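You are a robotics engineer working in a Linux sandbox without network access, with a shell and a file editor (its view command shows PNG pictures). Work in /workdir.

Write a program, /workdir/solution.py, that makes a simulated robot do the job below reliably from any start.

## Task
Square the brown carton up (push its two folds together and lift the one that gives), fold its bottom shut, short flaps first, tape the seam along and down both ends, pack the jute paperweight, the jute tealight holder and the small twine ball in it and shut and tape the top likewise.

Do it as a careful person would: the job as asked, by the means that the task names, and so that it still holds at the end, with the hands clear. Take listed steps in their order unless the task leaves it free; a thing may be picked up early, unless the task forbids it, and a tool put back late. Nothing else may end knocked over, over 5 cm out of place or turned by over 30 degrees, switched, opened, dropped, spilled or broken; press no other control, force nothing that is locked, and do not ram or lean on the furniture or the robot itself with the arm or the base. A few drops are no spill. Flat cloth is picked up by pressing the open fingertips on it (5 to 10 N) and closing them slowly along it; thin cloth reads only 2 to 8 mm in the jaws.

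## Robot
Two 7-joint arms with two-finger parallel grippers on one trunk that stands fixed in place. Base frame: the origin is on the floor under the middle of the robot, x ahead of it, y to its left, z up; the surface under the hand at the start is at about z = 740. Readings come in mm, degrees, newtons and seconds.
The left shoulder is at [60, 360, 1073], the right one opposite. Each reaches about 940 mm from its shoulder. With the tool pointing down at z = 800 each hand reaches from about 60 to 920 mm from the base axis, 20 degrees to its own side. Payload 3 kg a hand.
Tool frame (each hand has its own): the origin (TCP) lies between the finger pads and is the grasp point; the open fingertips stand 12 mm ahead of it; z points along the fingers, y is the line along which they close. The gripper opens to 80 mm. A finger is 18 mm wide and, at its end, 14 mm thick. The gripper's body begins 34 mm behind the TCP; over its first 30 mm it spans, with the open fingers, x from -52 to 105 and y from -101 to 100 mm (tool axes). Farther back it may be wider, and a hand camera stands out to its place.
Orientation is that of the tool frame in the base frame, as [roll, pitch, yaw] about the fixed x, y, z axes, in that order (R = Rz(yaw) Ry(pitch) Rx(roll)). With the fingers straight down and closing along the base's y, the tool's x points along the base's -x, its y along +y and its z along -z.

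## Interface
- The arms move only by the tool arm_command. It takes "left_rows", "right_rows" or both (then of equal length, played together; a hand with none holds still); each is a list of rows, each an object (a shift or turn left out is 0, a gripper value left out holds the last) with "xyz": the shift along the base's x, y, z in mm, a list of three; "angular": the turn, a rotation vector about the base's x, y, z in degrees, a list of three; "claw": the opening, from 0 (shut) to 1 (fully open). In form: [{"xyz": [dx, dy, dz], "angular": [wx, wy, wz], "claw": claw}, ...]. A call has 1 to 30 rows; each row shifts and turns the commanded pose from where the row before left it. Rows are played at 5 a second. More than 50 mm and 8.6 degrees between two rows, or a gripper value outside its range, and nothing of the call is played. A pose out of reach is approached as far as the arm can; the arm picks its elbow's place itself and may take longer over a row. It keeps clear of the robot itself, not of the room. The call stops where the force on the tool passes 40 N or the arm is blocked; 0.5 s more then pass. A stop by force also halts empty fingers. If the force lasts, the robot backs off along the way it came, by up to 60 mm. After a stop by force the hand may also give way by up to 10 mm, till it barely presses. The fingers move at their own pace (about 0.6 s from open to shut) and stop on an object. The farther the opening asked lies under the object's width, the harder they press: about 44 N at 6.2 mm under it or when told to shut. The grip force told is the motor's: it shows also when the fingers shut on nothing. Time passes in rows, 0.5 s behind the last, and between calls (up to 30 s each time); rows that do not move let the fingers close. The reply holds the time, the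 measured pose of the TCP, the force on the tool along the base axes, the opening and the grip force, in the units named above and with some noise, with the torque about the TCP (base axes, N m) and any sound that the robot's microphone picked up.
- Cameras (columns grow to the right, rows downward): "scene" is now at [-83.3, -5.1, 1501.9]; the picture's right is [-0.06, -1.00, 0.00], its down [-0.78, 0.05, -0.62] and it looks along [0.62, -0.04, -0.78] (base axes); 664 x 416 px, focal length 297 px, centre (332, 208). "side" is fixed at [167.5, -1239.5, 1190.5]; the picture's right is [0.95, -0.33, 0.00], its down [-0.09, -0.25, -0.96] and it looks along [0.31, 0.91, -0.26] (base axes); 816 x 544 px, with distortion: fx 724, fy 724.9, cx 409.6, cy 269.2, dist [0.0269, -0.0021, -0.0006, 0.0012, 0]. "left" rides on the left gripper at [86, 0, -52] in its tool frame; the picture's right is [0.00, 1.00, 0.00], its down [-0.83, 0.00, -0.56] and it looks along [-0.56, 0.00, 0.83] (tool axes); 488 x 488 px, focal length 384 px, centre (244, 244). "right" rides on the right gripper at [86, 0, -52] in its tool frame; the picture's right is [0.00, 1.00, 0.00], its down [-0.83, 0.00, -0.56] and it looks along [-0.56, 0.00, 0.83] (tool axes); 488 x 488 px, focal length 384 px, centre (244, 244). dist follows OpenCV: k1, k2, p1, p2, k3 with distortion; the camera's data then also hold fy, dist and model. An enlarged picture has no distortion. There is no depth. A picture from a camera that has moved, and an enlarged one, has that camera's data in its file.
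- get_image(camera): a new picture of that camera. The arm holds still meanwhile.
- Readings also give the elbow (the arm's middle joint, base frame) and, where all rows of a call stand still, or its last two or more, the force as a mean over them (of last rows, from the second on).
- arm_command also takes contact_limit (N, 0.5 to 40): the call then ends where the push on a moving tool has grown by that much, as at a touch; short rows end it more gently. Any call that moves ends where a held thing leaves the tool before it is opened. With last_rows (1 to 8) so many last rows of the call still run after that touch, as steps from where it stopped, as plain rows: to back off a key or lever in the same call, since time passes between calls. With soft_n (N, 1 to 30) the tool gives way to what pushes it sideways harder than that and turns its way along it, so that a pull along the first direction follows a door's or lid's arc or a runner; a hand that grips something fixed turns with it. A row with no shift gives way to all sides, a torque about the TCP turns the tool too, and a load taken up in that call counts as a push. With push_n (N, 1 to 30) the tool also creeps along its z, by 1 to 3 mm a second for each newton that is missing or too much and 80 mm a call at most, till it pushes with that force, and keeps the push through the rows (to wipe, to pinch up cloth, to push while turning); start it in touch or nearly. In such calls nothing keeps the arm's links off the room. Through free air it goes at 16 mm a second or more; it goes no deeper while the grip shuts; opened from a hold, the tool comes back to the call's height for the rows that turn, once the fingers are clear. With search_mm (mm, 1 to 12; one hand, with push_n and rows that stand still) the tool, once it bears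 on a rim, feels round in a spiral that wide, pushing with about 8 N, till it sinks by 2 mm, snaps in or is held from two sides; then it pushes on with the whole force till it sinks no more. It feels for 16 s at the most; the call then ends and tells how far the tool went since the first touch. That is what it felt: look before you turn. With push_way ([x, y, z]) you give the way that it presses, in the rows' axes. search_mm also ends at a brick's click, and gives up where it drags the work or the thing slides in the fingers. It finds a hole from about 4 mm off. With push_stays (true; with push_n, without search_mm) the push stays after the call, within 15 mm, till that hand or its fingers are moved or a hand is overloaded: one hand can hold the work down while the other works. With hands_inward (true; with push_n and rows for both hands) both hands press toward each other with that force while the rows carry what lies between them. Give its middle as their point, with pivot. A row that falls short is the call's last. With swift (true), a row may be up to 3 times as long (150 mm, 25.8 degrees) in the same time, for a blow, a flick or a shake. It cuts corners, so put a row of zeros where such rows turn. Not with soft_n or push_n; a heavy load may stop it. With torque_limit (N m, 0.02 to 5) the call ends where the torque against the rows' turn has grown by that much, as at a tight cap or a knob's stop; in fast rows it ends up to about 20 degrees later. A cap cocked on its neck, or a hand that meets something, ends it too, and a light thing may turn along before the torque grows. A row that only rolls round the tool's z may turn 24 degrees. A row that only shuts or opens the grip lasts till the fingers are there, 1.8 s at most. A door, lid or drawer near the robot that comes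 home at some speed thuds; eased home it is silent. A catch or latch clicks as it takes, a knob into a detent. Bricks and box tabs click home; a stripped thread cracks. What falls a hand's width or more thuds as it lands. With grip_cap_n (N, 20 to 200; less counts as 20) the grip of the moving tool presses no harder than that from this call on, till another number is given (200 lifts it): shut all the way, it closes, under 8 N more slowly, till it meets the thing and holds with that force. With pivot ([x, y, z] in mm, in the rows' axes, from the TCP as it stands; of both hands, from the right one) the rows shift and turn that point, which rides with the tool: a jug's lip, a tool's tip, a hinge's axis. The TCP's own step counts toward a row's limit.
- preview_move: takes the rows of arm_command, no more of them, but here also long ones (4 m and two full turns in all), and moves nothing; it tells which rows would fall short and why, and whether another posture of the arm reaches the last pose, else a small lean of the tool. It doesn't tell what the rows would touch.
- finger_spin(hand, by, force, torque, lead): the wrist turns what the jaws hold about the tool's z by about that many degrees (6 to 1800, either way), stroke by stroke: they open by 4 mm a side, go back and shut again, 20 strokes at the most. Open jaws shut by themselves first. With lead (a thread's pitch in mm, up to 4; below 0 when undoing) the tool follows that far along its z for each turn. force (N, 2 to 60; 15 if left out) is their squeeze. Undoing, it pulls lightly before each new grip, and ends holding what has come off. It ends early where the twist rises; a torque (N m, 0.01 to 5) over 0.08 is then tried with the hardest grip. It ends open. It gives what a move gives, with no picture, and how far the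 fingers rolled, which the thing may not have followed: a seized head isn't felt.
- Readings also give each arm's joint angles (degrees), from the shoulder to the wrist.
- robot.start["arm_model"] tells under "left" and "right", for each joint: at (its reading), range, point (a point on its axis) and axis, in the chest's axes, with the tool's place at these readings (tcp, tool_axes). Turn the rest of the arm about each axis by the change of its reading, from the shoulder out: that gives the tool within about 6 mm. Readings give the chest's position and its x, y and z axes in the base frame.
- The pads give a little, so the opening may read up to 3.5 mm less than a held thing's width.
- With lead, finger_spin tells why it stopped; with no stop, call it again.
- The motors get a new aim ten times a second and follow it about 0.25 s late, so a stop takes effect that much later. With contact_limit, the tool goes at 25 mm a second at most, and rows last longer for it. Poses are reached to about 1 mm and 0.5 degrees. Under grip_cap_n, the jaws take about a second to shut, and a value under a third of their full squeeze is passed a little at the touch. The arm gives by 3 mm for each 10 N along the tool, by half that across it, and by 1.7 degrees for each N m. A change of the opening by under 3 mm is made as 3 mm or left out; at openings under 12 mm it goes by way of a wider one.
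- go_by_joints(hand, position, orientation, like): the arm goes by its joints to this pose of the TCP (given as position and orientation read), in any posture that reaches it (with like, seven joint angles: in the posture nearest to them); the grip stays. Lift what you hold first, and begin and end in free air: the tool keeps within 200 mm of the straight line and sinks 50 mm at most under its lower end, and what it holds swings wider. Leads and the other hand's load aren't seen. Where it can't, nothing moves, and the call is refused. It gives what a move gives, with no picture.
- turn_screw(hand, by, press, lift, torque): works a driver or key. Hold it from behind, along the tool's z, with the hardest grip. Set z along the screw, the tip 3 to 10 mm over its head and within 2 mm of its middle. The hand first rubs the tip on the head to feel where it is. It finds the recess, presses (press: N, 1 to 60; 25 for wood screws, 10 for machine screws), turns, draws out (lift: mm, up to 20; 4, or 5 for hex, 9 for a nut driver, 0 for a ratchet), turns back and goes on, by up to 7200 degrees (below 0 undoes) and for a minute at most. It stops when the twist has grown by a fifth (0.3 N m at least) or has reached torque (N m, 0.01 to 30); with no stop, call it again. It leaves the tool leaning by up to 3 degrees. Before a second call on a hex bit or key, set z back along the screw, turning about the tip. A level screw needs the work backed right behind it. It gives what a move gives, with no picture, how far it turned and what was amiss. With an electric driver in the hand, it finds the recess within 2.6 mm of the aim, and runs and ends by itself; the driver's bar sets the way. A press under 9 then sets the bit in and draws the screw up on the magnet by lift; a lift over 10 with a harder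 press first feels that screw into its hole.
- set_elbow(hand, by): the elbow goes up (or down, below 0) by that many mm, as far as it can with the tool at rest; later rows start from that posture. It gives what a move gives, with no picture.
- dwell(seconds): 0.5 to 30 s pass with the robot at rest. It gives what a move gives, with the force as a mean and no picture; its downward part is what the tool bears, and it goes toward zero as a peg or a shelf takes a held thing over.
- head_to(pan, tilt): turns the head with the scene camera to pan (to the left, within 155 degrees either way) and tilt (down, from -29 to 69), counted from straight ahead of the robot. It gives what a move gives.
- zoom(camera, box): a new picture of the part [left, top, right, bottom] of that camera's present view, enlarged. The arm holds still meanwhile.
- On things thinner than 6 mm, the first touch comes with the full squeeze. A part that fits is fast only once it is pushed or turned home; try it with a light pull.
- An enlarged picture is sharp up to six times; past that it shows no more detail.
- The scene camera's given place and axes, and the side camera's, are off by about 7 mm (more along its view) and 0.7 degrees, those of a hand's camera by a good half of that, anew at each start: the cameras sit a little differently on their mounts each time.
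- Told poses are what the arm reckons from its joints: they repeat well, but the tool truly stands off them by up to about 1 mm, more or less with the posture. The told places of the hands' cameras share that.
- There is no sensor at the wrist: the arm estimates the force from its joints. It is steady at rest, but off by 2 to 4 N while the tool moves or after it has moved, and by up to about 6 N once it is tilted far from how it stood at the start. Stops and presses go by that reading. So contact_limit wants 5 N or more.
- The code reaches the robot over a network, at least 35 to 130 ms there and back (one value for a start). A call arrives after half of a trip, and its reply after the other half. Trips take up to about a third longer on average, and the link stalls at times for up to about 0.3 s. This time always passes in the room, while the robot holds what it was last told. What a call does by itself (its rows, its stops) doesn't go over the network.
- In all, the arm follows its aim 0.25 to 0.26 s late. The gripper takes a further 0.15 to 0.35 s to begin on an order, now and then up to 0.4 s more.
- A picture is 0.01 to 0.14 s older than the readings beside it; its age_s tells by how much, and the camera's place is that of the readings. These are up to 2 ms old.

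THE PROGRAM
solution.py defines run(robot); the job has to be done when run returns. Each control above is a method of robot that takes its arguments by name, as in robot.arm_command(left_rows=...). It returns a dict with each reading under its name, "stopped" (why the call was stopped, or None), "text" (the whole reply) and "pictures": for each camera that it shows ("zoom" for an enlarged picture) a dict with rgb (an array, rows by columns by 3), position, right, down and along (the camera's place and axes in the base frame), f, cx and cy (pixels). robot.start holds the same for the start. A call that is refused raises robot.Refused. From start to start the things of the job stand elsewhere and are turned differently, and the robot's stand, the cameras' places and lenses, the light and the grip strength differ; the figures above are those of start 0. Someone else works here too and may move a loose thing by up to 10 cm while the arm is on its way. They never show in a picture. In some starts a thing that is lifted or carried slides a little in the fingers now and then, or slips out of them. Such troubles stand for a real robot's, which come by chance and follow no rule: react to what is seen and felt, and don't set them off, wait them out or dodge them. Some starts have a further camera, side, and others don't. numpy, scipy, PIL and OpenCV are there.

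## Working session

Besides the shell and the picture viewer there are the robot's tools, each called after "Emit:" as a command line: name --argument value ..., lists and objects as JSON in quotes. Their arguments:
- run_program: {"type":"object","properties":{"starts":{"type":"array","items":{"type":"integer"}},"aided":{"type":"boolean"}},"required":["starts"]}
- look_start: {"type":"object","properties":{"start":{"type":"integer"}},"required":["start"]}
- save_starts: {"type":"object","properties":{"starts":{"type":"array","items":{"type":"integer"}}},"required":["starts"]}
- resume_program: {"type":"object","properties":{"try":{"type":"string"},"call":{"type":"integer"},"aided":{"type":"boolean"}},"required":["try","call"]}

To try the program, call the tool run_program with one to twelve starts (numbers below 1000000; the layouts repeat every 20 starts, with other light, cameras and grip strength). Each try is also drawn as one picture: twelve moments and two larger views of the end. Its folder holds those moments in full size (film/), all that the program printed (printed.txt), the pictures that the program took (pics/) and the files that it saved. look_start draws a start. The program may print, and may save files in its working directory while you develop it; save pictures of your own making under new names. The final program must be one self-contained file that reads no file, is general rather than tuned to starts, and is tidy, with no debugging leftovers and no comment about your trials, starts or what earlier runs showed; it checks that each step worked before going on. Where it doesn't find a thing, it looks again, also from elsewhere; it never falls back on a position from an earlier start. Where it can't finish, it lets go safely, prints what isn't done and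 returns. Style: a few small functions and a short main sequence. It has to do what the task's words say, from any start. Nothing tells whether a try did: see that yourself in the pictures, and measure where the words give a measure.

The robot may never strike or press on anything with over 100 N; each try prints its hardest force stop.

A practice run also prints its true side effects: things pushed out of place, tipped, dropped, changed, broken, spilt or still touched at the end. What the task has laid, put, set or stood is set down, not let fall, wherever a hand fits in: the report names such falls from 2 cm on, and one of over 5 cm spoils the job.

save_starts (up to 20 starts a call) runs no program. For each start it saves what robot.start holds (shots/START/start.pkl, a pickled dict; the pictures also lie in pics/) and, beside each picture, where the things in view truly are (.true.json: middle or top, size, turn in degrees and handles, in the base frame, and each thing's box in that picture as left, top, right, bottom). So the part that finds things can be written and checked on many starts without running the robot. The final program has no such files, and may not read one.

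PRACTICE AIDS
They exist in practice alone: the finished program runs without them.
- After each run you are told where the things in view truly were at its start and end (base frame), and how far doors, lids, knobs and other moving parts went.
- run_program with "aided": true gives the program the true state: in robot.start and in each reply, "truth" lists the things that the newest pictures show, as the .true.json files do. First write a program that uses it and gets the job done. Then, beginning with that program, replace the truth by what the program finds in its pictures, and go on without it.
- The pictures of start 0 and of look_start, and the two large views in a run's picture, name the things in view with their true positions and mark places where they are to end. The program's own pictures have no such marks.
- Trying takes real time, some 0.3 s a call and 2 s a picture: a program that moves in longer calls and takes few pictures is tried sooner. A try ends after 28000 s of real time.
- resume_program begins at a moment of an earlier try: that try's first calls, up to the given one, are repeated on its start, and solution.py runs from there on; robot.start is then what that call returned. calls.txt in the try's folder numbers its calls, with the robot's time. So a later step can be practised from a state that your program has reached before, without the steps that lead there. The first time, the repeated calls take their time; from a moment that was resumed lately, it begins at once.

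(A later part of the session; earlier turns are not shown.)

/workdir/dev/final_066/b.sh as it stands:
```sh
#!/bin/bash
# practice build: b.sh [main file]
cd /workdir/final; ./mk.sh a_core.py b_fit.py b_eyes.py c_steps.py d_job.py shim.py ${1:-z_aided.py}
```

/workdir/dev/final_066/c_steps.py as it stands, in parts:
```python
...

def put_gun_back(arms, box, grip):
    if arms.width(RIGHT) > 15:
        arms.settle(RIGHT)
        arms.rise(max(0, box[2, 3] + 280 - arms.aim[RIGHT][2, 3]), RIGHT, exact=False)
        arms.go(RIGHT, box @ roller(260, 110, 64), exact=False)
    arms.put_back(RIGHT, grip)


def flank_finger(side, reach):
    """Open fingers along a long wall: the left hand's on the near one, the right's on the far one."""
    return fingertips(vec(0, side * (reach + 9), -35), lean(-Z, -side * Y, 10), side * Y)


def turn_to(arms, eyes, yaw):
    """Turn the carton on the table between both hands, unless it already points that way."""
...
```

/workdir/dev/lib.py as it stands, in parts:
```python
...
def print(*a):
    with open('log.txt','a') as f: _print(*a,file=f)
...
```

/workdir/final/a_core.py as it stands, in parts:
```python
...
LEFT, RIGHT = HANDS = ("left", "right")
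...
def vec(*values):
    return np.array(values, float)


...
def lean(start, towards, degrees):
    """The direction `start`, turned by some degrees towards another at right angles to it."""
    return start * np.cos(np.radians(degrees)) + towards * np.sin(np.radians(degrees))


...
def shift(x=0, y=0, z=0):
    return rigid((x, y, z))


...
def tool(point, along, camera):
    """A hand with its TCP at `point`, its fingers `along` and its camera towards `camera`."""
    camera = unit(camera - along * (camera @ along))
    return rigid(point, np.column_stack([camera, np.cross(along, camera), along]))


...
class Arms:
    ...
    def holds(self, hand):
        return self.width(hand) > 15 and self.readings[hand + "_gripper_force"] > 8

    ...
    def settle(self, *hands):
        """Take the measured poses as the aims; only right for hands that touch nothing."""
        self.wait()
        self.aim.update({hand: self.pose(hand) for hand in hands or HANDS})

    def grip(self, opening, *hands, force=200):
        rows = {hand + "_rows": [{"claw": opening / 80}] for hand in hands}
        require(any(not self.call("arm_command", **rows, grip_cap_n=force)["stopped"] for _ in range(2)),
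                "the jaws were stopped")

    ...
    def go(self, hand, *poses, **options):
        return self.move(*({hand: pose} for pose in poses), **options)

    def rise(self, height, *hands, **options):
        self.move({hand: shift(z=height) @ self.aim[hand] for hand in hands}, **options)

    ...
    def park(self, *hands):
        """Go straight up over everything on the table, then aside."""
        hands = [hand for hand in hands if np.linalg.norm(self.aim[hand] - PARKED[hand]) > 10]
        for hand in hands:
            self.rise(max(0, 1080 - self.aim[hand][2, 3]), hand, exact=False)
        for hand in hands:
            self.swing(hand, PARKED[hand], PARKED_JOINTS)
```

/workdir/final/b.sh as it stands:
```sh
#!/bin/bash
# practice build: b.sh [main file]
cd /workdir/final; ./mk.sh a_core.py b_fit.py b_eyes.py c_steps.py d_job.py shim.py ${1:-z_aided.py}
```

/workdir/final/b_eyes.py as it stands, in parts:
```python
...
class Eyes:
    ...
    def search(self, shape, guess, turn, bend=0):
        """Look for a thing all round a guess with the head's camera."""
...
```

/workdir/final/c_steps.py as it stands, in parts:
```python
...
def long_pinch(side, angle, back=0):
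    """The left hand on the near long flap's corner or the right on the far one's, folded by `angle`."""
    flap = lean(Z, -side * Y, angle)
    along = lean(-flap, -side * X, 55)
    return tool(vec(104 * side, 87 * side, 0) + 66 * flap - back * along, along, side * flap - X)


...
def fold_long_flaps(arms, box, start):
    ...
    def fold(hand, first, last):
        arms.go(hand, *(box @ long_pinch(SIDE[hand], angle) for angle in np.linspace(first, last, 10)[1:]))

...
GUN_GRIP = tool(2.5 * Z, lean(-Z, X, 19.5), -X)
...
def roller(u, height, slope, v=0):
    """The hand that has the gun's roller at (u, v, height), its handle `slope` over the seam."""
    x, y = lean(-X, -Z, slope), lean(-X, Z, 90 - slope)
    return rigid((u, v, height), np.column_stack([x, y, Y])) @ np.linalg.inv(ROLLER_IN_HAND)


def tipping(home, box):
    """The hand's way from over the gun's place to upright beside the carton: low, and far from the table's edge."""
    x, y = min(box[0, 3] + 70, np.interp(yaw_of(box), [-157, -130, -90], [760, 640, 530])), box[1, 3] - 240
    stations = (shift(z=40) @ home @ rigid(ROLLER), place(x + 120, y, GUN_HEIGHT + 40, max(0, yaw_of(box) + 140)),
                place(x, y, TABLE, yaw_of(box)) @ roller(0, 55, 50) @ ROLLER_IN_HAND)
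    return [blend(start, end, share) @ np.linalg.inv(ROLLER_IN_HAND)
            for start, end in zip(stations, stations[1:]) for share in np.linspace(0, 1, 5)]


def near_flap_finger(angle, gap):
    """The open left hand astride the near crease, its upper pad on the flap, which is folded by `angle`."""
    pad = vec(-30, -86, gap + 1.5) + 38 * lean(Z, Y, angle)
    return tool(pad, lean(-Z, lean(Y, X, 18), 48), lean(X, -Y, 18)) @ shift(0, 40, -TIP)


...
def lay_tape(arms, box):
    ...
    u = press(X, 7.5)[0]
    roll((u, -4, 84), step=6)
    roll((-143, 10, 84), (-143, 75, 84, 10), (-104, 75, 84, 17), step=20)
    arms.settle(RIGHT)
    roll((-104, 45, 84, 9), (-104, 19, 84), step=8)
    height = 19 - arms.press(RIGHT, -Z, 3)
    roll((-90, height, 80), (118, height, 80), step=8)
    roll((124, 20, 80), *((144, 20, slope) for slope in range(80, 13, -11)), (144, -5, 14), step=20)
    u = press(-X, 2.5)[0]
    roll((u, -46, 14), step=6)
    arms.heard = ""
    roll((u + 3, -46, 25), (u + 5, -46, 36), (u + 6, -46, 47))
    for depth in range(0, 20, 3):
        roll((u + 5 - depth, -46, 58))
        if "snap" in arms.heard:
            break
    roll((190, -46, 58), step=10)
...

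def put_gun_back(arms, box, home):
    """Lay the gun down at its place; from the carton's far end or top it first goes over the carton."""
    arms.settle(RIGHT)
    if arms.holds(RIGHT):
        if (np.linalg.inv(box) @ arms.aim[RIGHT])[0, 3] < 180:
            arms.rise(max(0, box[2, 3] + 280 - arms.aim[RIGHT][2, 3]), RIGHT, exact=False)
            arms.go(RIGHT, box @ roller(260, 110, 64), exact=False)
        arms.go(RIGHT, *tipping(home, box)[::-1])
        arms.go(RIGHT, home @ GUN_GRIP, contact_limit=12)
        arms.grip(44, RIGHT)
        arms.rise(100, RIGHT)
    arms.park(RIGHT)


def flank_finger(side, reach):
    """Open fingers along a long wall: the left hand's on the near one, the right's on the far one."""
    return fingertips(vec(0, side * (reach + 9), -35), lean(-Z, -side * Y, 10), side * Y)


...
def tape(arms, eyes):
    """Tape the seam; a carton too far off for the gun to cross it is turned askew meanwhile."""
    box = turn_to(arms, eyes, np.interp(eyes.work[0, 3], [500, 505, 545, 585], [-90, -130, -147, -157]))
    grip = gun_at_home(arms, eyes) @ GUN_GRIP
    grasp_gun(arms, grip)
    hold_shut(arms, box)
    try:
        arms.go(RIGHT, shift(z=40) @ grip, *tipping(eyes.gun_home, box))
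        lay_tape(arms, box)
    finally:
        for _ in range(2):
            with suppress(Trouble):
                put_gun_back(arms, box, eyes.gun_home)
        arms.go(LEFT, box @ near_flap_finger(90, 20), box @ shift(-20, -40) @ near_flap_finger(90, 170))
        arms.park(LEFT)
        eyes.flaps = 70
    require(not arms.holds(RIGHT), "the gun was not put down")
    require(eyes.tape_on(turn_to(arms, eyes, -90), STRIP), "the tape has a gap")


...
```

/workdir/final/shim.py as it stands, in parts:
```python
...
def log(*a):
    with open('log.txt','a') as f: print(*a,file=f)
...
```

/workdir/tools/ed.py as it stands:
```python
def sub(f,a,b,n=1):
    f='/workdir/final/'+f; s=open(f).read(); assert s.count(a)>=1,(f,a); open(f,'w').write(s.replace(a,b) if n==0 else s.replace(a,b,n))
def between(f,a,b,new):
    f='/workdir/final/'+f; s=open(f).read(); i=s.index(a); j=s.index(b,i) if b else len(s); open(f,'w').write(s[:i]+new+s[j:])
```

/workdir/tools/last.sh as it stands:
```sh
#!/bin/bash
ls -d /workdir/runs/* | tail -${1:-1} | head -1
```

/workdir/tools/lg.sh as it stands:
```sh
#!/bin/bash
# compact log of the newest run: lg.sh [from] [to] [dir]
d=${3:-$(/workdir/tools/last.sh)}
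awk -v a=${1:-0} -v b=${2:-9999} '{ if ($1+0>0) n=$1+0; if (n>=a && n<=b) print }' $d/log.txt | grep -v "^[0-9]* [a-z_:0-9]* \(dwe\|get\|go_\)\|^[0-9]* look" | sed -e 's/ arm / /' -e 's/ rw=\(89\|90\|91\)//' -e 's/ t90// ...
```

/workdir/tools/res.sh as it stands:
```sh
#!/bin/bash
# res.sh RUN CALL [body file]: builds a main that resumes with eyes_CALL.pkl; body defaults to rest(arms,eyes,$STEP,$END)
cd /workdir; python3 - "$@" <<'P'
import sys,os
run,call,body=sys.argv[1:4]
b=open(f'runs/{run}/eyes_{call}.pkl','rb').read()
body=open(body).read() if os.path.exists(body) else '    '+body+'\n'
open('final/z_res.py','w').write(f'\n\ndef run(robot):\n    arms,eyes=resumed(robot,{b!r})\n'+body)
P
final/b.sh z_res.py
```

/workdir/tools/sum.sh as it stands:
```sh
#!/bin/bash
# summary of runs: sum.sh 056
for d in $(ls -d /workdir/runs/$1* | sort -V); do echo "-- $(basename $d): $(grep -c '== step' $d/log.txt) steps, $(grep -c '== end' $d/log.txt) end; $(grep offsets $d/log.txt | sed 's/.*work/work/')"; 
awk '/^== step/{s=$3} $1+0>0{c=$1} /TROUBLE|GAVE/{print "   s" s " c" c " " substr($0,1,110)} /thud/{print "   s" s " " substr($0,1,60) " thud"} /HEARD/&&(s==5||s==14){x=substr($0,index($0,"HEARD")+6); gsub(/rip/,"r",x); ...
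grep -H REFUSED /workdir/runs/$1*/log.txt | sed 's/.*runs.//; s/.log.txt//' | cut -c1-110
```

```bash
cd /workdir && python3 - <<'P'
exec(open('/workdir/tools/ed.py').read())
sub('c_steps.py','''    along = lean(-flap, -side * X, 55)
    return tool(vec(104 * side''','''    along = lean(-flap, -side * X, 62)
    return tool(vec(108 * side''')
P
grep "== step" runs/071_start21/log.txt runs/071_start34/log.txt | tr '\n' ' ' | sed 's/runs.071_//g; s/.log.txt:== step//g'; tools/sum.sh 071 | grep -v "^   s4\|^   s13" | cut -c1-220
```

```text
start21 0 at call 1 start21 1 at call 52 start21 2 at call 118 start21 3 at call 147 start21 4 at call 162 start34 0 at call 1 start34 1 at call 52 start34 2 at call 120 start34 3 at call 147 start34 4 at call 162 start34 5 at call 204 start34 6 at call 288 start34 7 at call 294 start34 8 at call 329 start34 9 at call 351 start34 10 at call 356 start34 11 at call 377 start34 12 at call 382 start34 13 at call 401 -- 071_start20: 5 steps, 0 end; work [ 385. -170.] flat [ 455.  -237.1]
   g
-- 071_start21: 5 steps, 0 end; work [ 385. -170.] flat [ 390.  -166.4]
   g
-- 071_start22: 5 steps, 0 end; work [ 385. -158.] flat [ 375.  -116.9]
   g
-- 071_start24: 16 steps, 1 end; work [ 454.6 -202.8] flat [ 459.6 -271.6]
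   s12 c400 TROUBLE the small twine ball was missed
   s14 c585 TROUBLE the tape has a gap
   g36.4 <9.3> r <22.2> r r <7.8> rrrrr r <4.3> r S <7.2> r <18.1> r r <7.8> rrrrrr <6.3> Sr S <7.2> r <16.6> r r <6.7> rrrrr r <6.3> r S
    min46 min55 min4[76 77 79 78 77 80 75 72 67 73 74 70 71 71 67  5  4 54] min56
-- 071_start25: 6 steps, 0 end; work [ 582.9 -165.4] flat [ 565.9 -293. ]
   s5 c292 TROUBLE the gun was not put down
   s5 c321 TROUBLE the arm was stopped (stopped in row 12 (right hand): the force on the tool passed its limit at 50 N (t
   s5 c346 TROUBLE the arm was stopped (stopped in row 12 (right hand): the force on the tool passed its limit at 40 N (t
   s5 c358 GAVE UP 5
   g44.1 <5.7> r <16.5> r r <8.0> rrrr r <12.6> r S
-- 071_start26: 14 steps, 0 end; work [ 385.  -270.3] flat [ 375.  -283.3]
   g36.4 <5.7> r <17.7> r r <8.3> rrrrr r <6.6> r S
    min44 min55
-- 071_start32: 5 steps, 0 end; work [ 385. -170.] flat [ 390.  -215.7]
   g
-- 071_start34: 14 steps, 0 end; work [ 404.7 -172.8] flat [ 455.  -170.7]
   g29.1 <9.2> r <19.9> r r <10.4> rrrrr r <8.4> r S
    min50 min61
-- 071_start38: 5 steps, 0 end; work [ 385.  -220.6] flat [ 375.  -231.6]
   g
-- 071_start39: 14 steps, 0 end; work [ 404.9 -173. ] flat [ 455.  -161.3]
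   g33.5 <9.6> r <19.3> r r <10.1> rrrrrr r <8.4> r S
    min52 min55
```

```bash
cd /workdir && grep "== step 13" runs/071_start26/log.txt; tools/res.sh 071_start26 $(grep "== step 13" runs/071_start26/log.txt | awk '{print $NF}') 'rest(arms,eyes,13,14)'; tools/lg.sh 268 322 runs/071_start25 | cut -c1-170 | grep -v "fit\|let_go"
```

```text
== step 13 at call 423
268 roll:868 R[442 -240 1125] F[2 2 8] w22.0 | rw=88 C[515 -109 876] y-158 HEARD rip, rip, rip, rip
269 roll:868 R[261 -316 998] F[0 2 1] w22.0 | rw=88 C[516 -109 876] y-158
271 press:873 R[264 -315 998] F[0 2 0] w22.0 
272 press:873 R[266 -315 998] F[-2 0 0] w22.0 
273 press:873 R[268 -314 998] F[-3 0 0] w22.0 | rw=88 C[516 -109 876] y-158 HEARD rip
274 press:873 R[270 -314 998] F[-4 0 0] w22.0 | rw=88 C[517 -109 876] y-157
275 press:873 R[271 -313 998] F[-6 0 -1] w22.0 | rw=88 C[517 -109 876] y-156
276 press:873 R[272 -313 998] F[-6 0 -1] w22.0 
277 press:873 R[273 -312 998] F[-5 0 -1] w22.0 
   pressed 12.6 g 44.1 T [-98  53  21]
278 roll:868 R[273 -312 957] F[-4 -1 1] w22.0 | rw=88 C[517 -109 876] y-155 HEARD rip
279 roll:868 R[331 -288 1037] F[0 1 -2] w22.0 | rw=88 C[517 -109 876] y-155
280 roll:868 R[361 -276 1053] F[-2 0 -2] w22.0 | rw=88 C[517 -109 876] y-155 HEARD snap
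281 roll:868 R[312 -296 1052] F[2 1 -2] w22.0 | rw=88 C[517 -109 876] y-155
283 put_gun_back:906 R[546 -397 871] F[0 0 -2] w22.0 | rw=88 C[529 -124 876] y-138 STOP stopped in row 23 (right hand): the force on the tool passed its limit at 46 N (th
285 put_gun_back:904 R[546 -398 1206] F[1 0 -3] w22.0 | rw=88 C[529 -124 876] y-138
286 put_gun_back:905 R[265 -315 1215] F[2 0 -1] w22.0 
287 put_gun_back:906 R[536 -396 873] F[1 -1 -2] w22.0 
288 put_gun_back:906 R[549 -398 870] F[0 -1 -2] w22.0 | rw=88 C[530 -122 876] y-138 STOP stopped in row 4 (right hand): the force on the tool passed its limit at 46 N (th
289 tape:952 L[561 -54 1082] F[0 1 3] w79.6 | rw=88 C[530 -122 876] y-138
290 tape:953 L[561 -54 1085] F[-1 2 3] w79.6 
292 tape:953 L[351 599 1080] F[2 -1 1] w79.6 | rw=88 C[531 -121 876] y-138
TROUBLE the gun was not put down
321 grasp_gun:792 R[515 -389 895] F[1 -1 2] w43.9 | rw=88 C[535 -124 876] y-139 STOP stopped in row 12 (right hand): the force on the tool passed its limit at 50 N (the r
TROUBLE the was stopped (stopped in row 12 (right hand): the force on the tool passed its limit at 50 N (the readings are from after the stop); the commanded pose is now 
```

```bash
cd /workdir && tools/lg.sh 392 401 runs/071_start24 | cut -c1-190; tools/lg.sh 520 585 runs/071_start24 | sed -e 's/pap\[.*twi\[[^]]*\]//' | cut -c1-150 | grep -v "^   fit" | tail -32
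```

```text
   fit small twine ball 0.52 [665. 240. 744. -17.   0.] err [ 0.7  4.8 -5.   0.   0. ]
   fit small twine ball 0.56 [666. 237. 744. -17.   0.] err [ 2.   1.9 -4.6  0.   0. ]
398 pack:1008 L[666 236 907] F[0 1 0] w79.6 | rw=88 pap[481 -126 764] tea[480 -288 767] C[545 -218 792] y-91
399 pack:1009 L[666 236 778] F[0 1 0] w79.6 
400 pack:1010 L[666 236 777] F[1 1 0] w0.0 
TROUBLE the small twine ball was missed
   pressed 18.1 g 36.5 T [ 79   9 -16]
540 roll:868 R[500 -66 1024] F[3 5 -6] w22.1 
541 roll:868 R[511 -93 1103] F[2 1 -4] w22.1 | Ftf=50  C[550 -225 792] y-103
543 roll:868 R[495 -89 1047] F[1 0 0] w22.1 | Ftf=87  C[550 -225 792] y-103
544 lay_tape:884 R[495 -89 1044] F[1 -1 1] w22.1 |  C[550 -225 792] y-103
545 lay_tape:884 R[496 -89 1042] F[0 -1 5] w22.1 |  C[550 -225 792] y-103 HEARD rip
546 lay_tape:884 R[495 -88 1042] F[0 -1 10] w22.1 |  C[550 -225 792] y-103
   pressed 7.8 g 36.3 T [-31  -4   3]
547 roll:868 R[443 -309 1043] F[1 2 12] w22.1 |  C[550 -225 792] y-103 HEARD rip, rip, rip, rip, rip, rip
548 roll:868 R[442 -316 1043] F[1 3 11] w22.1 |  C[550 -225 792] y-103
549 roll:868 R[397 -507 914] F[1 0 -2] w22.1 |  C[550 -225 792] y-103
551 press:873 R[396 -505 914] F[1 -1 -2] w22.1 
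552 press:873 R[397 -503 914] F[1 -2 -2] w22.1 
553 press:873 R[398 -502 914] F[0 -4 -2] w22.1 
   pressed 6.3 g 36.0 T [-57   2 -38]
554 roll:868 R[398 -502 873] F[0 -2 -2] w22.1 
555 roll:868 R[413 -441 953] F[1 -1 -4] w22.1 |  C[550 -225 792] y-103 HEARD snap, rip
556 roll:868 R[420 -410 969] F[0 -2 -4] w22.1 |  C[550 -225 792] y-103 HEARD snap
557 roll:868 R[409 -455 969] F[2 2 -2] w22.1 |  C[550 -225 792] y-103
559 put_gun_back:906 R[557 -596 812] F[0 2 -5] w22.1 
560 put_gun_back:907 R[557 -595 773] F[-1 0 -2] w22.1 
561 put_gun_back:908 R[558 -595 773] F[-1 0 0] w43.9 
562 put_gun_back:909 R[558 -595 873] F[-1 -1 -1] w43.9 
563 put_gun_back:910 R[558 -596 1080] F[0 1 -2] w43.9 
565 put_gun_back:910 R[350 -600 1080] F[2 0 0] w43.9 
567 tape:952 L[361 -114 994] F[-2 0 -1] w79.6 
568 tape:953 L[361 -115 1080] F[-3 -1 -1] w79.6 
570 tape:953 L[350 600 1080] F[0 0 1] w79.6 
583 tape_on:492 R[433 -367 1080] F[0 2 0] w80.0 
585 tape_on:492 R[350 -600 1080] F[2 0 0] w80.0 
   tape [76 77 79 78 77 80 75 72 67 73 74 70 71 71 67  5  4 54]
TROUBLE the tape has a gap
```

```bash
cd /workdir && python3 - <<'P'
exec(open('/workdir/tools/ed.py').read())
between('c_steps.py','def tipping(','def near_flap_finger','')
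between('c_steps.py','def put_gun_back','def flank_finger','''def put_gun_back(arms, box, grip):
    """Carry the gun over the carton's right end and lay it down where it was taken from."""
    arms.settle(RIGHT)
    if arms.holds(RIGHT):
        arms.rise(max(0, box[2, 3] + 280 - arms.aim[RIGHT][2, 3]), RIGHT, exact=False)
        arms.go(RIGHT, box @ roller(260, 110, 64), exact=False)
        arms.go(RIGHT, shift(z=150) @ grip, shift(z=25) @ grip)
        arms.go(RIGHT, grip, contact_limit=12)
        arms.grip(44, RIGHT)
        arms.rise(100, RIGHT)
    arms.park(RIGHT)


''')
sub('c_steps.py','arms.go(RIGHT, shift(z=40) @ grip, *tipping(eyes.gun_home, box))','arms.go(RIGHT, shift(z=150) @ grip)')
sub('c_steps.py','put_gun_back(arms, box, eyes.gun_home)','put_gun_back(arms, box, eyes.gun_home @ GUN_GRIP)')
P
sed -i 's/where it was taken from/at its place/' final/c_steps.py; sed -n '/def put_back/,/^$/p' dev/final_066/a_core.py; tools/res.sh 071_start26 423 'rest(arms,eyes,13,14)'
```

```text
    def put_back(self, hand, grip):
        """Set what a hand still holds down where it was taken."""
        if self.width(hand) > 15:
            self.settle(hand)
            self.rise(max(0, 1030 - self.aim[hand][2, 3]), hand)
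            self.go(hand, shift(z=240) @ grip, shift(z=45) @ grip)
            self.go(hand, grip, contact_limit=12)
            self.grip(min(80, self.width(hand) + 22), hand)
        self.park(hand)
```

Emit:
resume_program --try "071_start26" --call 423 --aided true

```text
start 26: the program ran to its end; ended at 922 s after 43 calls; force stops 0; side effects: none; picture: runs/072_start26/film.png
truly, at the start (base frame, mm): jute paperweight middle [419.0, 121.0, 765.0], turned -8.0 degrees; brown carton inside top [364.0, -213.0, 828.0], turned -67.0 degrees; jute tealight holder middle [405.0, 22.0, 769.0], turned -8.0 degrees; small twine ball middle [432.0, 220.0, 770.0], turned -8.0 degrees; brown carton back top flap middle [559.0, -314.0, 752.0], turned to 0.0 degrees (shut 90.0, open 0.0); brown carton right top flap middle [569.0, -348.0, 745.0], turned to -0.0 degrees (shut 90.0, open 0.0); brown carton back wall middle [473.0, -352.0, 752.0], turned to 178.0 degrees (shut 90.0, open 0.0); brown carton right wall middle [487.0, -384.0, 745.0], turned to 2.0 degrees (shut 90.0, open 0.0); carton leaflet middle [771.0, -118.0, 873.0], turned -87.0 degrees; brown carton back bottom flap middle [387.0, -389.0, 752.0], turned to 0.0 degrees (shut 90.0, open 0.0); brown carton right bottom flap middle [404.0, -420.0, 745.0], turned to -0.0 degrees (shut 90.0, open 0.0); red tape gun middle [512.0, -570.0, 769.0], turned 11.0 degrees; brown carton front top flap middle [491.0, -158.0, 742.0], turned to 0.0 degrees (shut 90.0, open 0.0); brown carton left top flap middle [474.0, -128.0, 749.0], turned to 0.0 degrees (shut 90.0, open 0.0); brown carton left wall middle [391.0, -163.0, 749.0], turned to 2.0 degrees (shut 90.0, open 0.0); project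 board middle [419.0, 121.0, 744.0], turned -8.0 degrees
truly, at the end (base frame, mm): brown carton middle [472.0, -282.0, 792.0], turned -89.0 degrees; jute paperweight middle [406.0, -192.0, 764.0], turned 3.0 degrees; brown carton inside top [386.0, -284.0, 748.0], turned -89.0 degrees; jute tealight holder middle [410.0, -366.0, 767.0], turned 25.0 degrees; small twine ball middle [405.0, -286.0, 764.0], turned 23.0 degrees; brown carton back top flap middle [333.0, -289.0, 870.0], turned to 51.8 degrees (shut 90.0, open 0.0); brown carton front top flap middle [439.0, -283.0, 870.0], turned to 51.3 degrees (shut 90.0, open 0.0); brown carton left top flap middle [385.0, -207.0, 840.0], turned to 88.6 degrees (shut 90.0, open 0.0); brown carton right top flap middle [386.0, -365.0, 840.0], turned to 88.6 degrees (shut 90.0, open 0.0); brown carton right wall middle [388.0, -408.0, 792.0], turned to 88.4 degrees (shut 90.0, open 0.0); brown carton back wall middle [299.0, -290.0, 792.0], turned to 91.6 degrees (shut 90.0, open 0.0); red tape gun middle [512.0, -572.0, 769.0], turned 12.0 degrees; brown carton left wall middle [383.0, -164.0, 792.0], turned to 88.4 degrees (shut 90.0, open 0.0); brown carton back bottom flap middle [342.0, -289.0, 742.0], turned to 90.0 degrees (shut 90.0, open 0.0); brown carton front bottom flap middle [429.0, -283.0, 742.0], turned to 90.0 degrees (shut 90.0, open 0.0); brown carton left bottom flap middle [385.0, -207.0, 745.0], turned to 89.7 degrees (shut 90.0, open 0.0)
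truly, parts that move: brown carton back top flap turns from 90 (shut) to 0 (open) degrees: 0 at the start, -2.9 to 88.5 on the way, 51.8 at the end; brown carton right top flap turns from 90 (shut) to 0 (open) degrees: -0 at the start, -1.9 to 123.7 on the way, 88.6 at the end; brown carton back wall turns from 90 (shut) to 0 (open) degrees: 178 at the start, 50.1 to 178 on the way, 91.6 at the end; brown carton right wall turns from 90 (shut) to 0 (open) degrees: 2 at the start, 2 to 129.9 on the way, 88.4 at the end; brown carton back bottom flap turns from 90 (shut) to 0 (open) degrees: 0 at the start, 0 to 90.2 on the way, 90 at the end; brown carton right bottom flap turns from 90 (shut) to 0 (open) degrees: -0 at the start, -0 to 123.6 on the way, 89.7 at the end; brown carton front top flap turns from 90 (shut) to 0 (open) degrees: 0 at the start, 0 to 87.7 on the way, 51.3 at the end; brown carton left top flap turns from 90 (shut) to 0 (open) degrees: 0 at the start, -1.4 to 122.8 on the way, 88.6 at the end
```

```bash
cd /workdir; tools/lg.sh 14 36 runs/072_start26 | sed -e 's/pap\[.*twi\[[^]]*\]//' | cut -c1-150; sed -n 22,32p runs/072_start26/joints.txt | cut -c1-120
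```

```text
   fit folded carton 0.72 [ 385. -287.  838.  -89.   -2.] err [-0.  -0.4 -5.   0.7 -1.8]
17 fold_long_flaps:717 L[296 -117 942] F[3 -2 0] w31.9 | ltf=74 rtf=74  C[472 -284 792] y-90
18 fold_long_flaps:718 R[365 -288 987] F[-3 2 -2] w80.0 | ltf=74 rtf=74 rw=88  C[472 -284 792] y-90
19 fold_long_flaps:719 R[365 -288 852] F[-6 2 0] w80.0 | ltf=92 rtf=93 rw=88  C[472 -284 792] y-90
20 pinch:710 L[296 -180 908] F[3 -2 -1] w31.9 | ltf=92 rtf=92 rw=88  C[472 -284 792] y-90
21 pinch:711 L[297 -180 908] F[4 -2 -1] w3.4 | ltf=92 rtf=93 rw=88  C[471 -283 792] y-89
22 fold:715 L[337 -179 895] F[-1 -1 0] w3.4 | btf=38 ltf=92 rtf=93 rw=88  C[471 -283 792] y-89
23 fold_long_flaps:722 R[410 -483 1045] F[-2 2 -3] w80.0 | btf=37 ltf=84 rtf=88 rw=88  C[473 -283 792] y-89
24 fold_long_flaps:723 R[474 -457 943] F[-2 2 -2] w32.4 
25 pinch:710 R[473 -394 910] F[-2 1 -3] w32.4 
26 pinch:711 R[473 -395 910] F[0 0 -3] w3.4 | btf=37 ltf=84 rtf=88 rw=88  C[472 -283 792] y-89
27 fold:715 L[354 -178 876] F[3 -2 2] w3.4 | btf=60 ltf=87 rw=88  C[472 -283 792] y-89
28 fold:715 R[416 -395 877] F[-1 1 0] w3.4 | btf=59 Ftf=59 rw=88  C[472 -283 792] y-89
29 fold_long_flaps:727 L[361 -179 860] F[3 -1 3] w3.4 R[410 -396 862] F[-1 1 -2] w3.4 | btf=75 Ftf=74 rw=88  C[473 -283 792] y-89
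31 fold_long_flaps:729 L[344 -178 889] F[4 -3 -1] w3.4 R[427 -395 891] F[-2 2 -3] w3.4 | btf=45 Ftf=45 ltf=88 rtf=88 rw=88  C[472 -282 79
32 fold_long_flaps:730 L[344 -178 889] F[3 -2 -2] w16.4 R[427 -395 891] F[-2 2 -3] w16.3 | btf=42 Ftf=42 ltf=88 rtf=88 rw=88  C[472 -282 
33 fold_long_flaps:731 L[385 -64 1012] F[4 -2 -1] w16.4 R[385 -511 1014] F[-1 2 -4] w16.3 
34 fold_long_flaps:732 R[385 -510 1081] F[-2 1 -2] w16.3 
36 fold_long_flaps:732 R[350 -601 1080] F[-2 2 -1] w16.3 
22 [46.1, 23.2, 6.7, 126.3, 108.1, 51.6, -108.2] [6.2, 2.6, 4.6, 151.5, 6.0, 55.5, 5.4]
23 [46.2, 23.1, 6.7, 126.4, 108.7, 51.2, -108.5] [-7.0, -30.5, -12.1, 152.1, -7.1, 58.0, -14.3]
24 [46.2, 23.1, 6.8, 126.4, 108.7, 51.2, -108.5] [-13.1, 13.3, -20.8, 130.1, 50.1, 88.9, 27.7]
25 [46.2, 23.1, 6.8, 126.4, 108.7, 51.2, -108.5] [-9.1, 13.1, -17.0, 136.4, 56.1, 81.4, 26.2]
26 [46.2, 23.1, 6.7, 126.4, 108.6, 51.3, -108.5] [-9.2, 13.1, -17.0, 136.4, 56.1, 81.3, 26.0]
27 [40.7, 31.0, 6.8, 121.1, 101.9, 64.1, -89.7] [-9.1, 13.1, -17.0, 136.5, 56.1, 81.3, 26.1]
28 [40.6, 31.0, 6.9, 121.1, 102.0, 64.2, -89.8] [-17.4, 13.8, -18.3, 152.7, 77.1, 83.4, -49.7]
29 [37.2, 37.3, 7.7, 117.1, 100.1, 72.2, -78.8] [-20.7, 20.9, -17.5, 151.4, 79.5, 90.3, -68.9]
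30 [37.2, 37.3, 7.7, 117.2, 100.2, 72.1, -78.9] [-20.7, 21.0, -17.5, 151.3, 79.5, 90.4, -69.0]
31 [45.0, 25.5, 5.9, 124.9, 106.4, 56.2, -102.1] [-14.9, 9.4, -17.9, 151.5, 72.7, 78.5, -29.7]
32 [44.9, 25.5, 5.9, 124.9, 106.3, 56.2, -102.1] [-14.9, 9.4, -17.9, 151.5, 72.7, 78.5, -29.7]
```

```bash
cd /workdir && tools/lg.sh 429 480 runs/071_start34 | sed -e 's/pap\[.*twi\[[^]]*\]//' | grep -v "let_go\|find:" | cut -c1-150; echo; tools/lg.sh 190 240 runs/071_start21 | grep -v "let_go\|find:" | cut -c1-150
```

```text
   fit folded carton 0.41 [ 405. -171.  848. -103.   22.] err [ 0.8  0.2  5.  -0.2 -2.8]
444 fold_long_flaps:717 L[397 -3 941] F[-1 -2 -2] w54.6 | btf=25 Ftf=18 ltf=86 rtf=87  C[490 -189 792] y-103
445 fold_long_flaps:718 R[386 -166 989] F[0 1 1] w80.0 
446 fold_long_flaps:719 R[386 -166 854] F[0 0 4] w79.8 | btf=26 Ftf=13 ltf=92  C[490 -189 792] y-103
447 pinch:710 L[369 -56 904] F[-1 -2 -3] w54.6 | btf=26 Ftf=13 ltf=92 rtf=92  C[490 -189 792] y-103
448 pinch:711 L[368 -56 904] F[-2 0 -1] w3.4 | btf=23 Ftf=13 ltf=92 rtf=92  C[490 -189 792] y-103
449 fold:715 L[384 -59 895] F[-2 -2 -2] w3.4 | btf=38 Ftf=13 ltf=92  C[491 -189 792] y-103
450 fold_long_flaps:722 R[382 -368 1046] F[1 0 0] w80.0 | btf=38 Ftf=11 ltf=84 rtf=88  C[491 -189 792] y-103
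451 fold_long_flaps:723 R[414 -338 942] F[-1 0 2] w54.0 | btf=38 Ftf=11 ltf=84 rtf=88  C[491 -189 792] y-103
452 pinch:710 R[442 -286 906] F[1 0 2] w54.0 
453 pinch:711 R[442 -287 907] F[0 -2 5] w3.4 | btf=38 Ftf=21 ltf=85 rtf=87  C[489 -191 792] y-104
454 fold:715 L[400 -63 876] F[-3 1 1] w3.4 | btf=60 Ftf=22 ltf=88  C[490 -191 792] y-103
455 fold:715 R[420 -283 892] F[-2 -2 1] w3.7 | btf=60 Ftf=46 ltf=88 rtf=88  C[491 -194 794] y-104 t91 STOP stopped in row 9 (right hand): 
TROUBLE the was stopped (stopped in row 9 (right hand): the force on the tool passed its limit at 80 N (the readings are from after the stop); the com
   fit folded carton 0.65 [ 414. -158.  844. -114.   23.] err [-0.7 -1.4  0.3  1.  -1.8]
471 fold_long_flaps:717 L[438 8 941] F[-2 -2 -1] w55.0 | btf=24 Ftf=22 ltf=84 rtf=84  C[494 -193 792] y-115
472 fold_long_flaps:718 R[396 -149 989] F[-1 1 1] w80.0 
473 fold_long_flaps:719 R[396 -150 853] F[-1 0 3] w79.9 | btf=26 Ftf=18 ltf=92 rtf=92  C[497 -194 792] y-114
474 pinch:710 L[401 -38 904] F[-1 -2 -3] w55.0 
475 pinch:711 L[401 -38 904] F[-1 -3 -3] w3.4 | btf=22 Ftf=18 ltf=92 rtf=92  C[496 -193 792] y-113
476 fold:715 L[414 -44 896] F[-1 -1 -3] w3.4 | btf=37 Ftf=18 ltf=92 rtf=92  C[496 -193 792] y-113
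477 fold_long_flaps:722 R[356 -346 1046] F[0 0 0] w80.0 | btf=37 Ftf=18 ltf=86 rtf=86  C[496 -193 792] y-113
478 fold_long_flaps:723 R[390 -326 953] F[0 -2 0] w55.0 
TROUBLE the right hand fell short

   fit folded carton 0.60 [ 380. -151.  929. -104.   28.] err [-1.1 -1.4  2.3 -0.6  2.6]
205 fold_long_flaps:717 L[381 15 1022] F[0 -1 0] w60.0 | bbf=19 Fbf=29 lbf=86 rbf=85 C[297 -129 876] y-103
206 fold_long_flaps:718 R[360 -146 1072] F[0 -2 1] w79.4 
207 fold_long_flaps:719 R[361 -146 936] F[0 -1 3] w79.4 | bbf=18 Fbf=29 lbf=93 rbf=93 C[303 -129 876] y-104
208 pinch:710 L[349 -36 986] F[0 1 0] w60.0 
209 pinch:711 L[350 -36 986] F[0 1 0] w3.4 | bbf=18 Fbf=26 lbf=94 rbf=94 rw=88 C[299 -129 878] y-102 t91
210 fold:715 L[359 -39 979] F[-1 0 -1] w3.4 | bbf=18 Fbf=37 lbf=94 rbf=94 rw=88 C[299 -129 878] y-103
211 fold_long_flaps:722 R[355 -348 1129] F[0 1 0] w79.4 | bbf=11 Fbf=37 lbf=88 rbf=84 C[298 -129 878] y-103 t91
212 fold_long_flaps:723 R[382 -317 1021] F[2 -1 2] w59.5 | bbf=13 Fbf=37 lbf=88 rbf=84 C[298 -129 878] y-103 t91
213 pinch:710 R[412 -265 986] F[2 0 1] w59.5 | bbf=14 Fbf=37 lbf=88 rbf=84 C[297 -129 878] y-103 t91
214 pinch:711 R[411 -265 986] F[2 1 4] w3.4 | bbf=28 Fbf=37 lbf=87 rbf=86 C[296 -128 878] y-104
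215 fold:715 L[375 -42 961] F[-3 2 2] w3.4 | bbf=28 Fbf=59 rbf=87 C[298 -127 877] y-104
216 fold:715 R[394 -262 975] F[6 -4 26] w5.8 | bbf=42 Fbf=60 Ftf=7 lbf=88 rbf=88 C[294 -126 877] y-105
TROUBLE the right hand fell short
   fit folded carton 0.60 [ 388. -123.  924. -113.   28.] err [-1.5  0.6 -3.  -0.3  3.4]
232 fold_long_flaps:717 L[418 38 1021] F[0 0 0] w60.6 | bbf=21 Fbf=30 lbf=86 rbf=85 C[310 -89 876] y-113
233 fold_long_flaps:718 R[369 -115 1072] F[1 -1 0] w79.6 
234 fold_long_flaps:719 R[370 -115 936] F[0 -1 2] w79.6 | bbf=20 Fbf=30 lbf=93 rbf=93 C[317 -92 876] y-113
235 pinch:710 L[378 -7 986] F[-2 -1 0] w60.6 | bbf=20 Fbf=30 lbf=93 rbf=92 C[317 -92 876] y-113
236 pinch:711 L[378 -7 986] F[0 -1 0] w3.4 | bbf=20 Fbf=27 lbf=94 rbf=94 rw=88 C[312 -90 878] y-112 t91
237 fold:715 L[386 -10 980] F[-1 0 -1] w3.4 | bbf=20 Fbf=37 lbf=94 rbf=94 rw=88 C[312 -90 879] y-112 t91
238 fold_long_flaps:722 R[331 -312 1129] F[0 0 0] w79.6 | bbf=14 Fbf=37 lbf=88 rbf=85 C[310 -90 880] y-112 t91
239 fold_long_flaps:723 R[352 -293 1050] F[2 0 0] w60.6 | bbf=15 Fbf=37 lbf=88 rbf=85 C[310 -90 880] y-112 t91
TROUBLE the right hand fell short
```

```bash
cd /workdir && python3 - <<'P'
exec(open('/workdir/tools/ed.py').read())
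sub('c_steps.py','''for angle in np.linspace(first, last, 10)[1:]))''','''for angle in np.linspace(first, last, 15)[1:]))''')
import glob,re
o=[]
for d in sorted(glob.glob('/workdir/runs/06[56]*')+glob.glob('/workdir/runs/071*')):
    L=[l for l in open(d+'/log.txt') if ' dwe ' not in l]
    idx=[i for i,l in enumerate(L) if l.startswith('   pressed') and re.match(r'\d+ press:',L[i-1])]
    for i in idx[1::2]:
        F=lambda l:[int(x) for x in re.search(r'F\[([^]]*)\]',l).group(1).split()]
        T=re.search(r'T \[([^]]*)\]',L[i]).group(1).split()
        o.append('%s g%s d%s %d>%d %s'%(d[-11:].strip('/').replace('_start',':'),L[i].split()[3][:2],L[i].split()[1],round(sum(x*x for x in F(L[i-1])[:2])**.5),round(sum(x*x for x in F(L[i+1])[:2])**.5),'r' if 'rip' in L[i+1] else '-'))
print(' | '.join(o))
P
```

```text
065:10 g22 d7.8 4>1 r | 065:10 g22 d7.9 5>4 r | 065:11 g27 d10.9 4>5 r | 065:11 g27 d11.9 5>4 r | 065:3 g20 d8.5 8>8 r | 065:3 g21 d7.4 9>6 r | 065:8 g33 d12.2 8>4 r | 065:9 g39 d7.7 6>6 r | 065:9 g40 d10.5 8>6 r | 066:13 g33 d9.7 6>6 - | 066:13 g34 d13.7 9>7 r | 066:14 g23 d11.6 6>6 r | 066:15 g24 d8.6 4>1 r | 066:15 g25 d10.4 5>4 r | 066:16 g39 d10.1 6>6 r | 066:16 g39 d10.7 6>5 r | 066:17 g36 d11.2 4>5 - | 066:17 g36 d3.8 5>7 r | 066:17 g36 d10.7 5>5 r | 066:18 g28 d8.4 1>3 r | 066:18 g28 d10.3 0>2 r | 066:8 g33 d11.3 6>7 r | 066:8 g33 d7.9 6>5 r | 071:24 g35 d4.3 6>4 r | 071:24 g36 d6.3 4>2 - | 071:24 g36 d6.3 6>6 r | 071:25 g44 d12.6 5>4 r | 071:26 g36 d6.6 5>3 r | 071:34 g29 d8.4 3>2 r | 071:39 g33 d8.4 6>6 r
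```

```bash
cd /workdir && sed -i 's/u = press(-X, 2.5)\[0\]/u = press(-X, 3)[0]/' final/c_steps.py && final/b.sh
```

```text
(no output)
```

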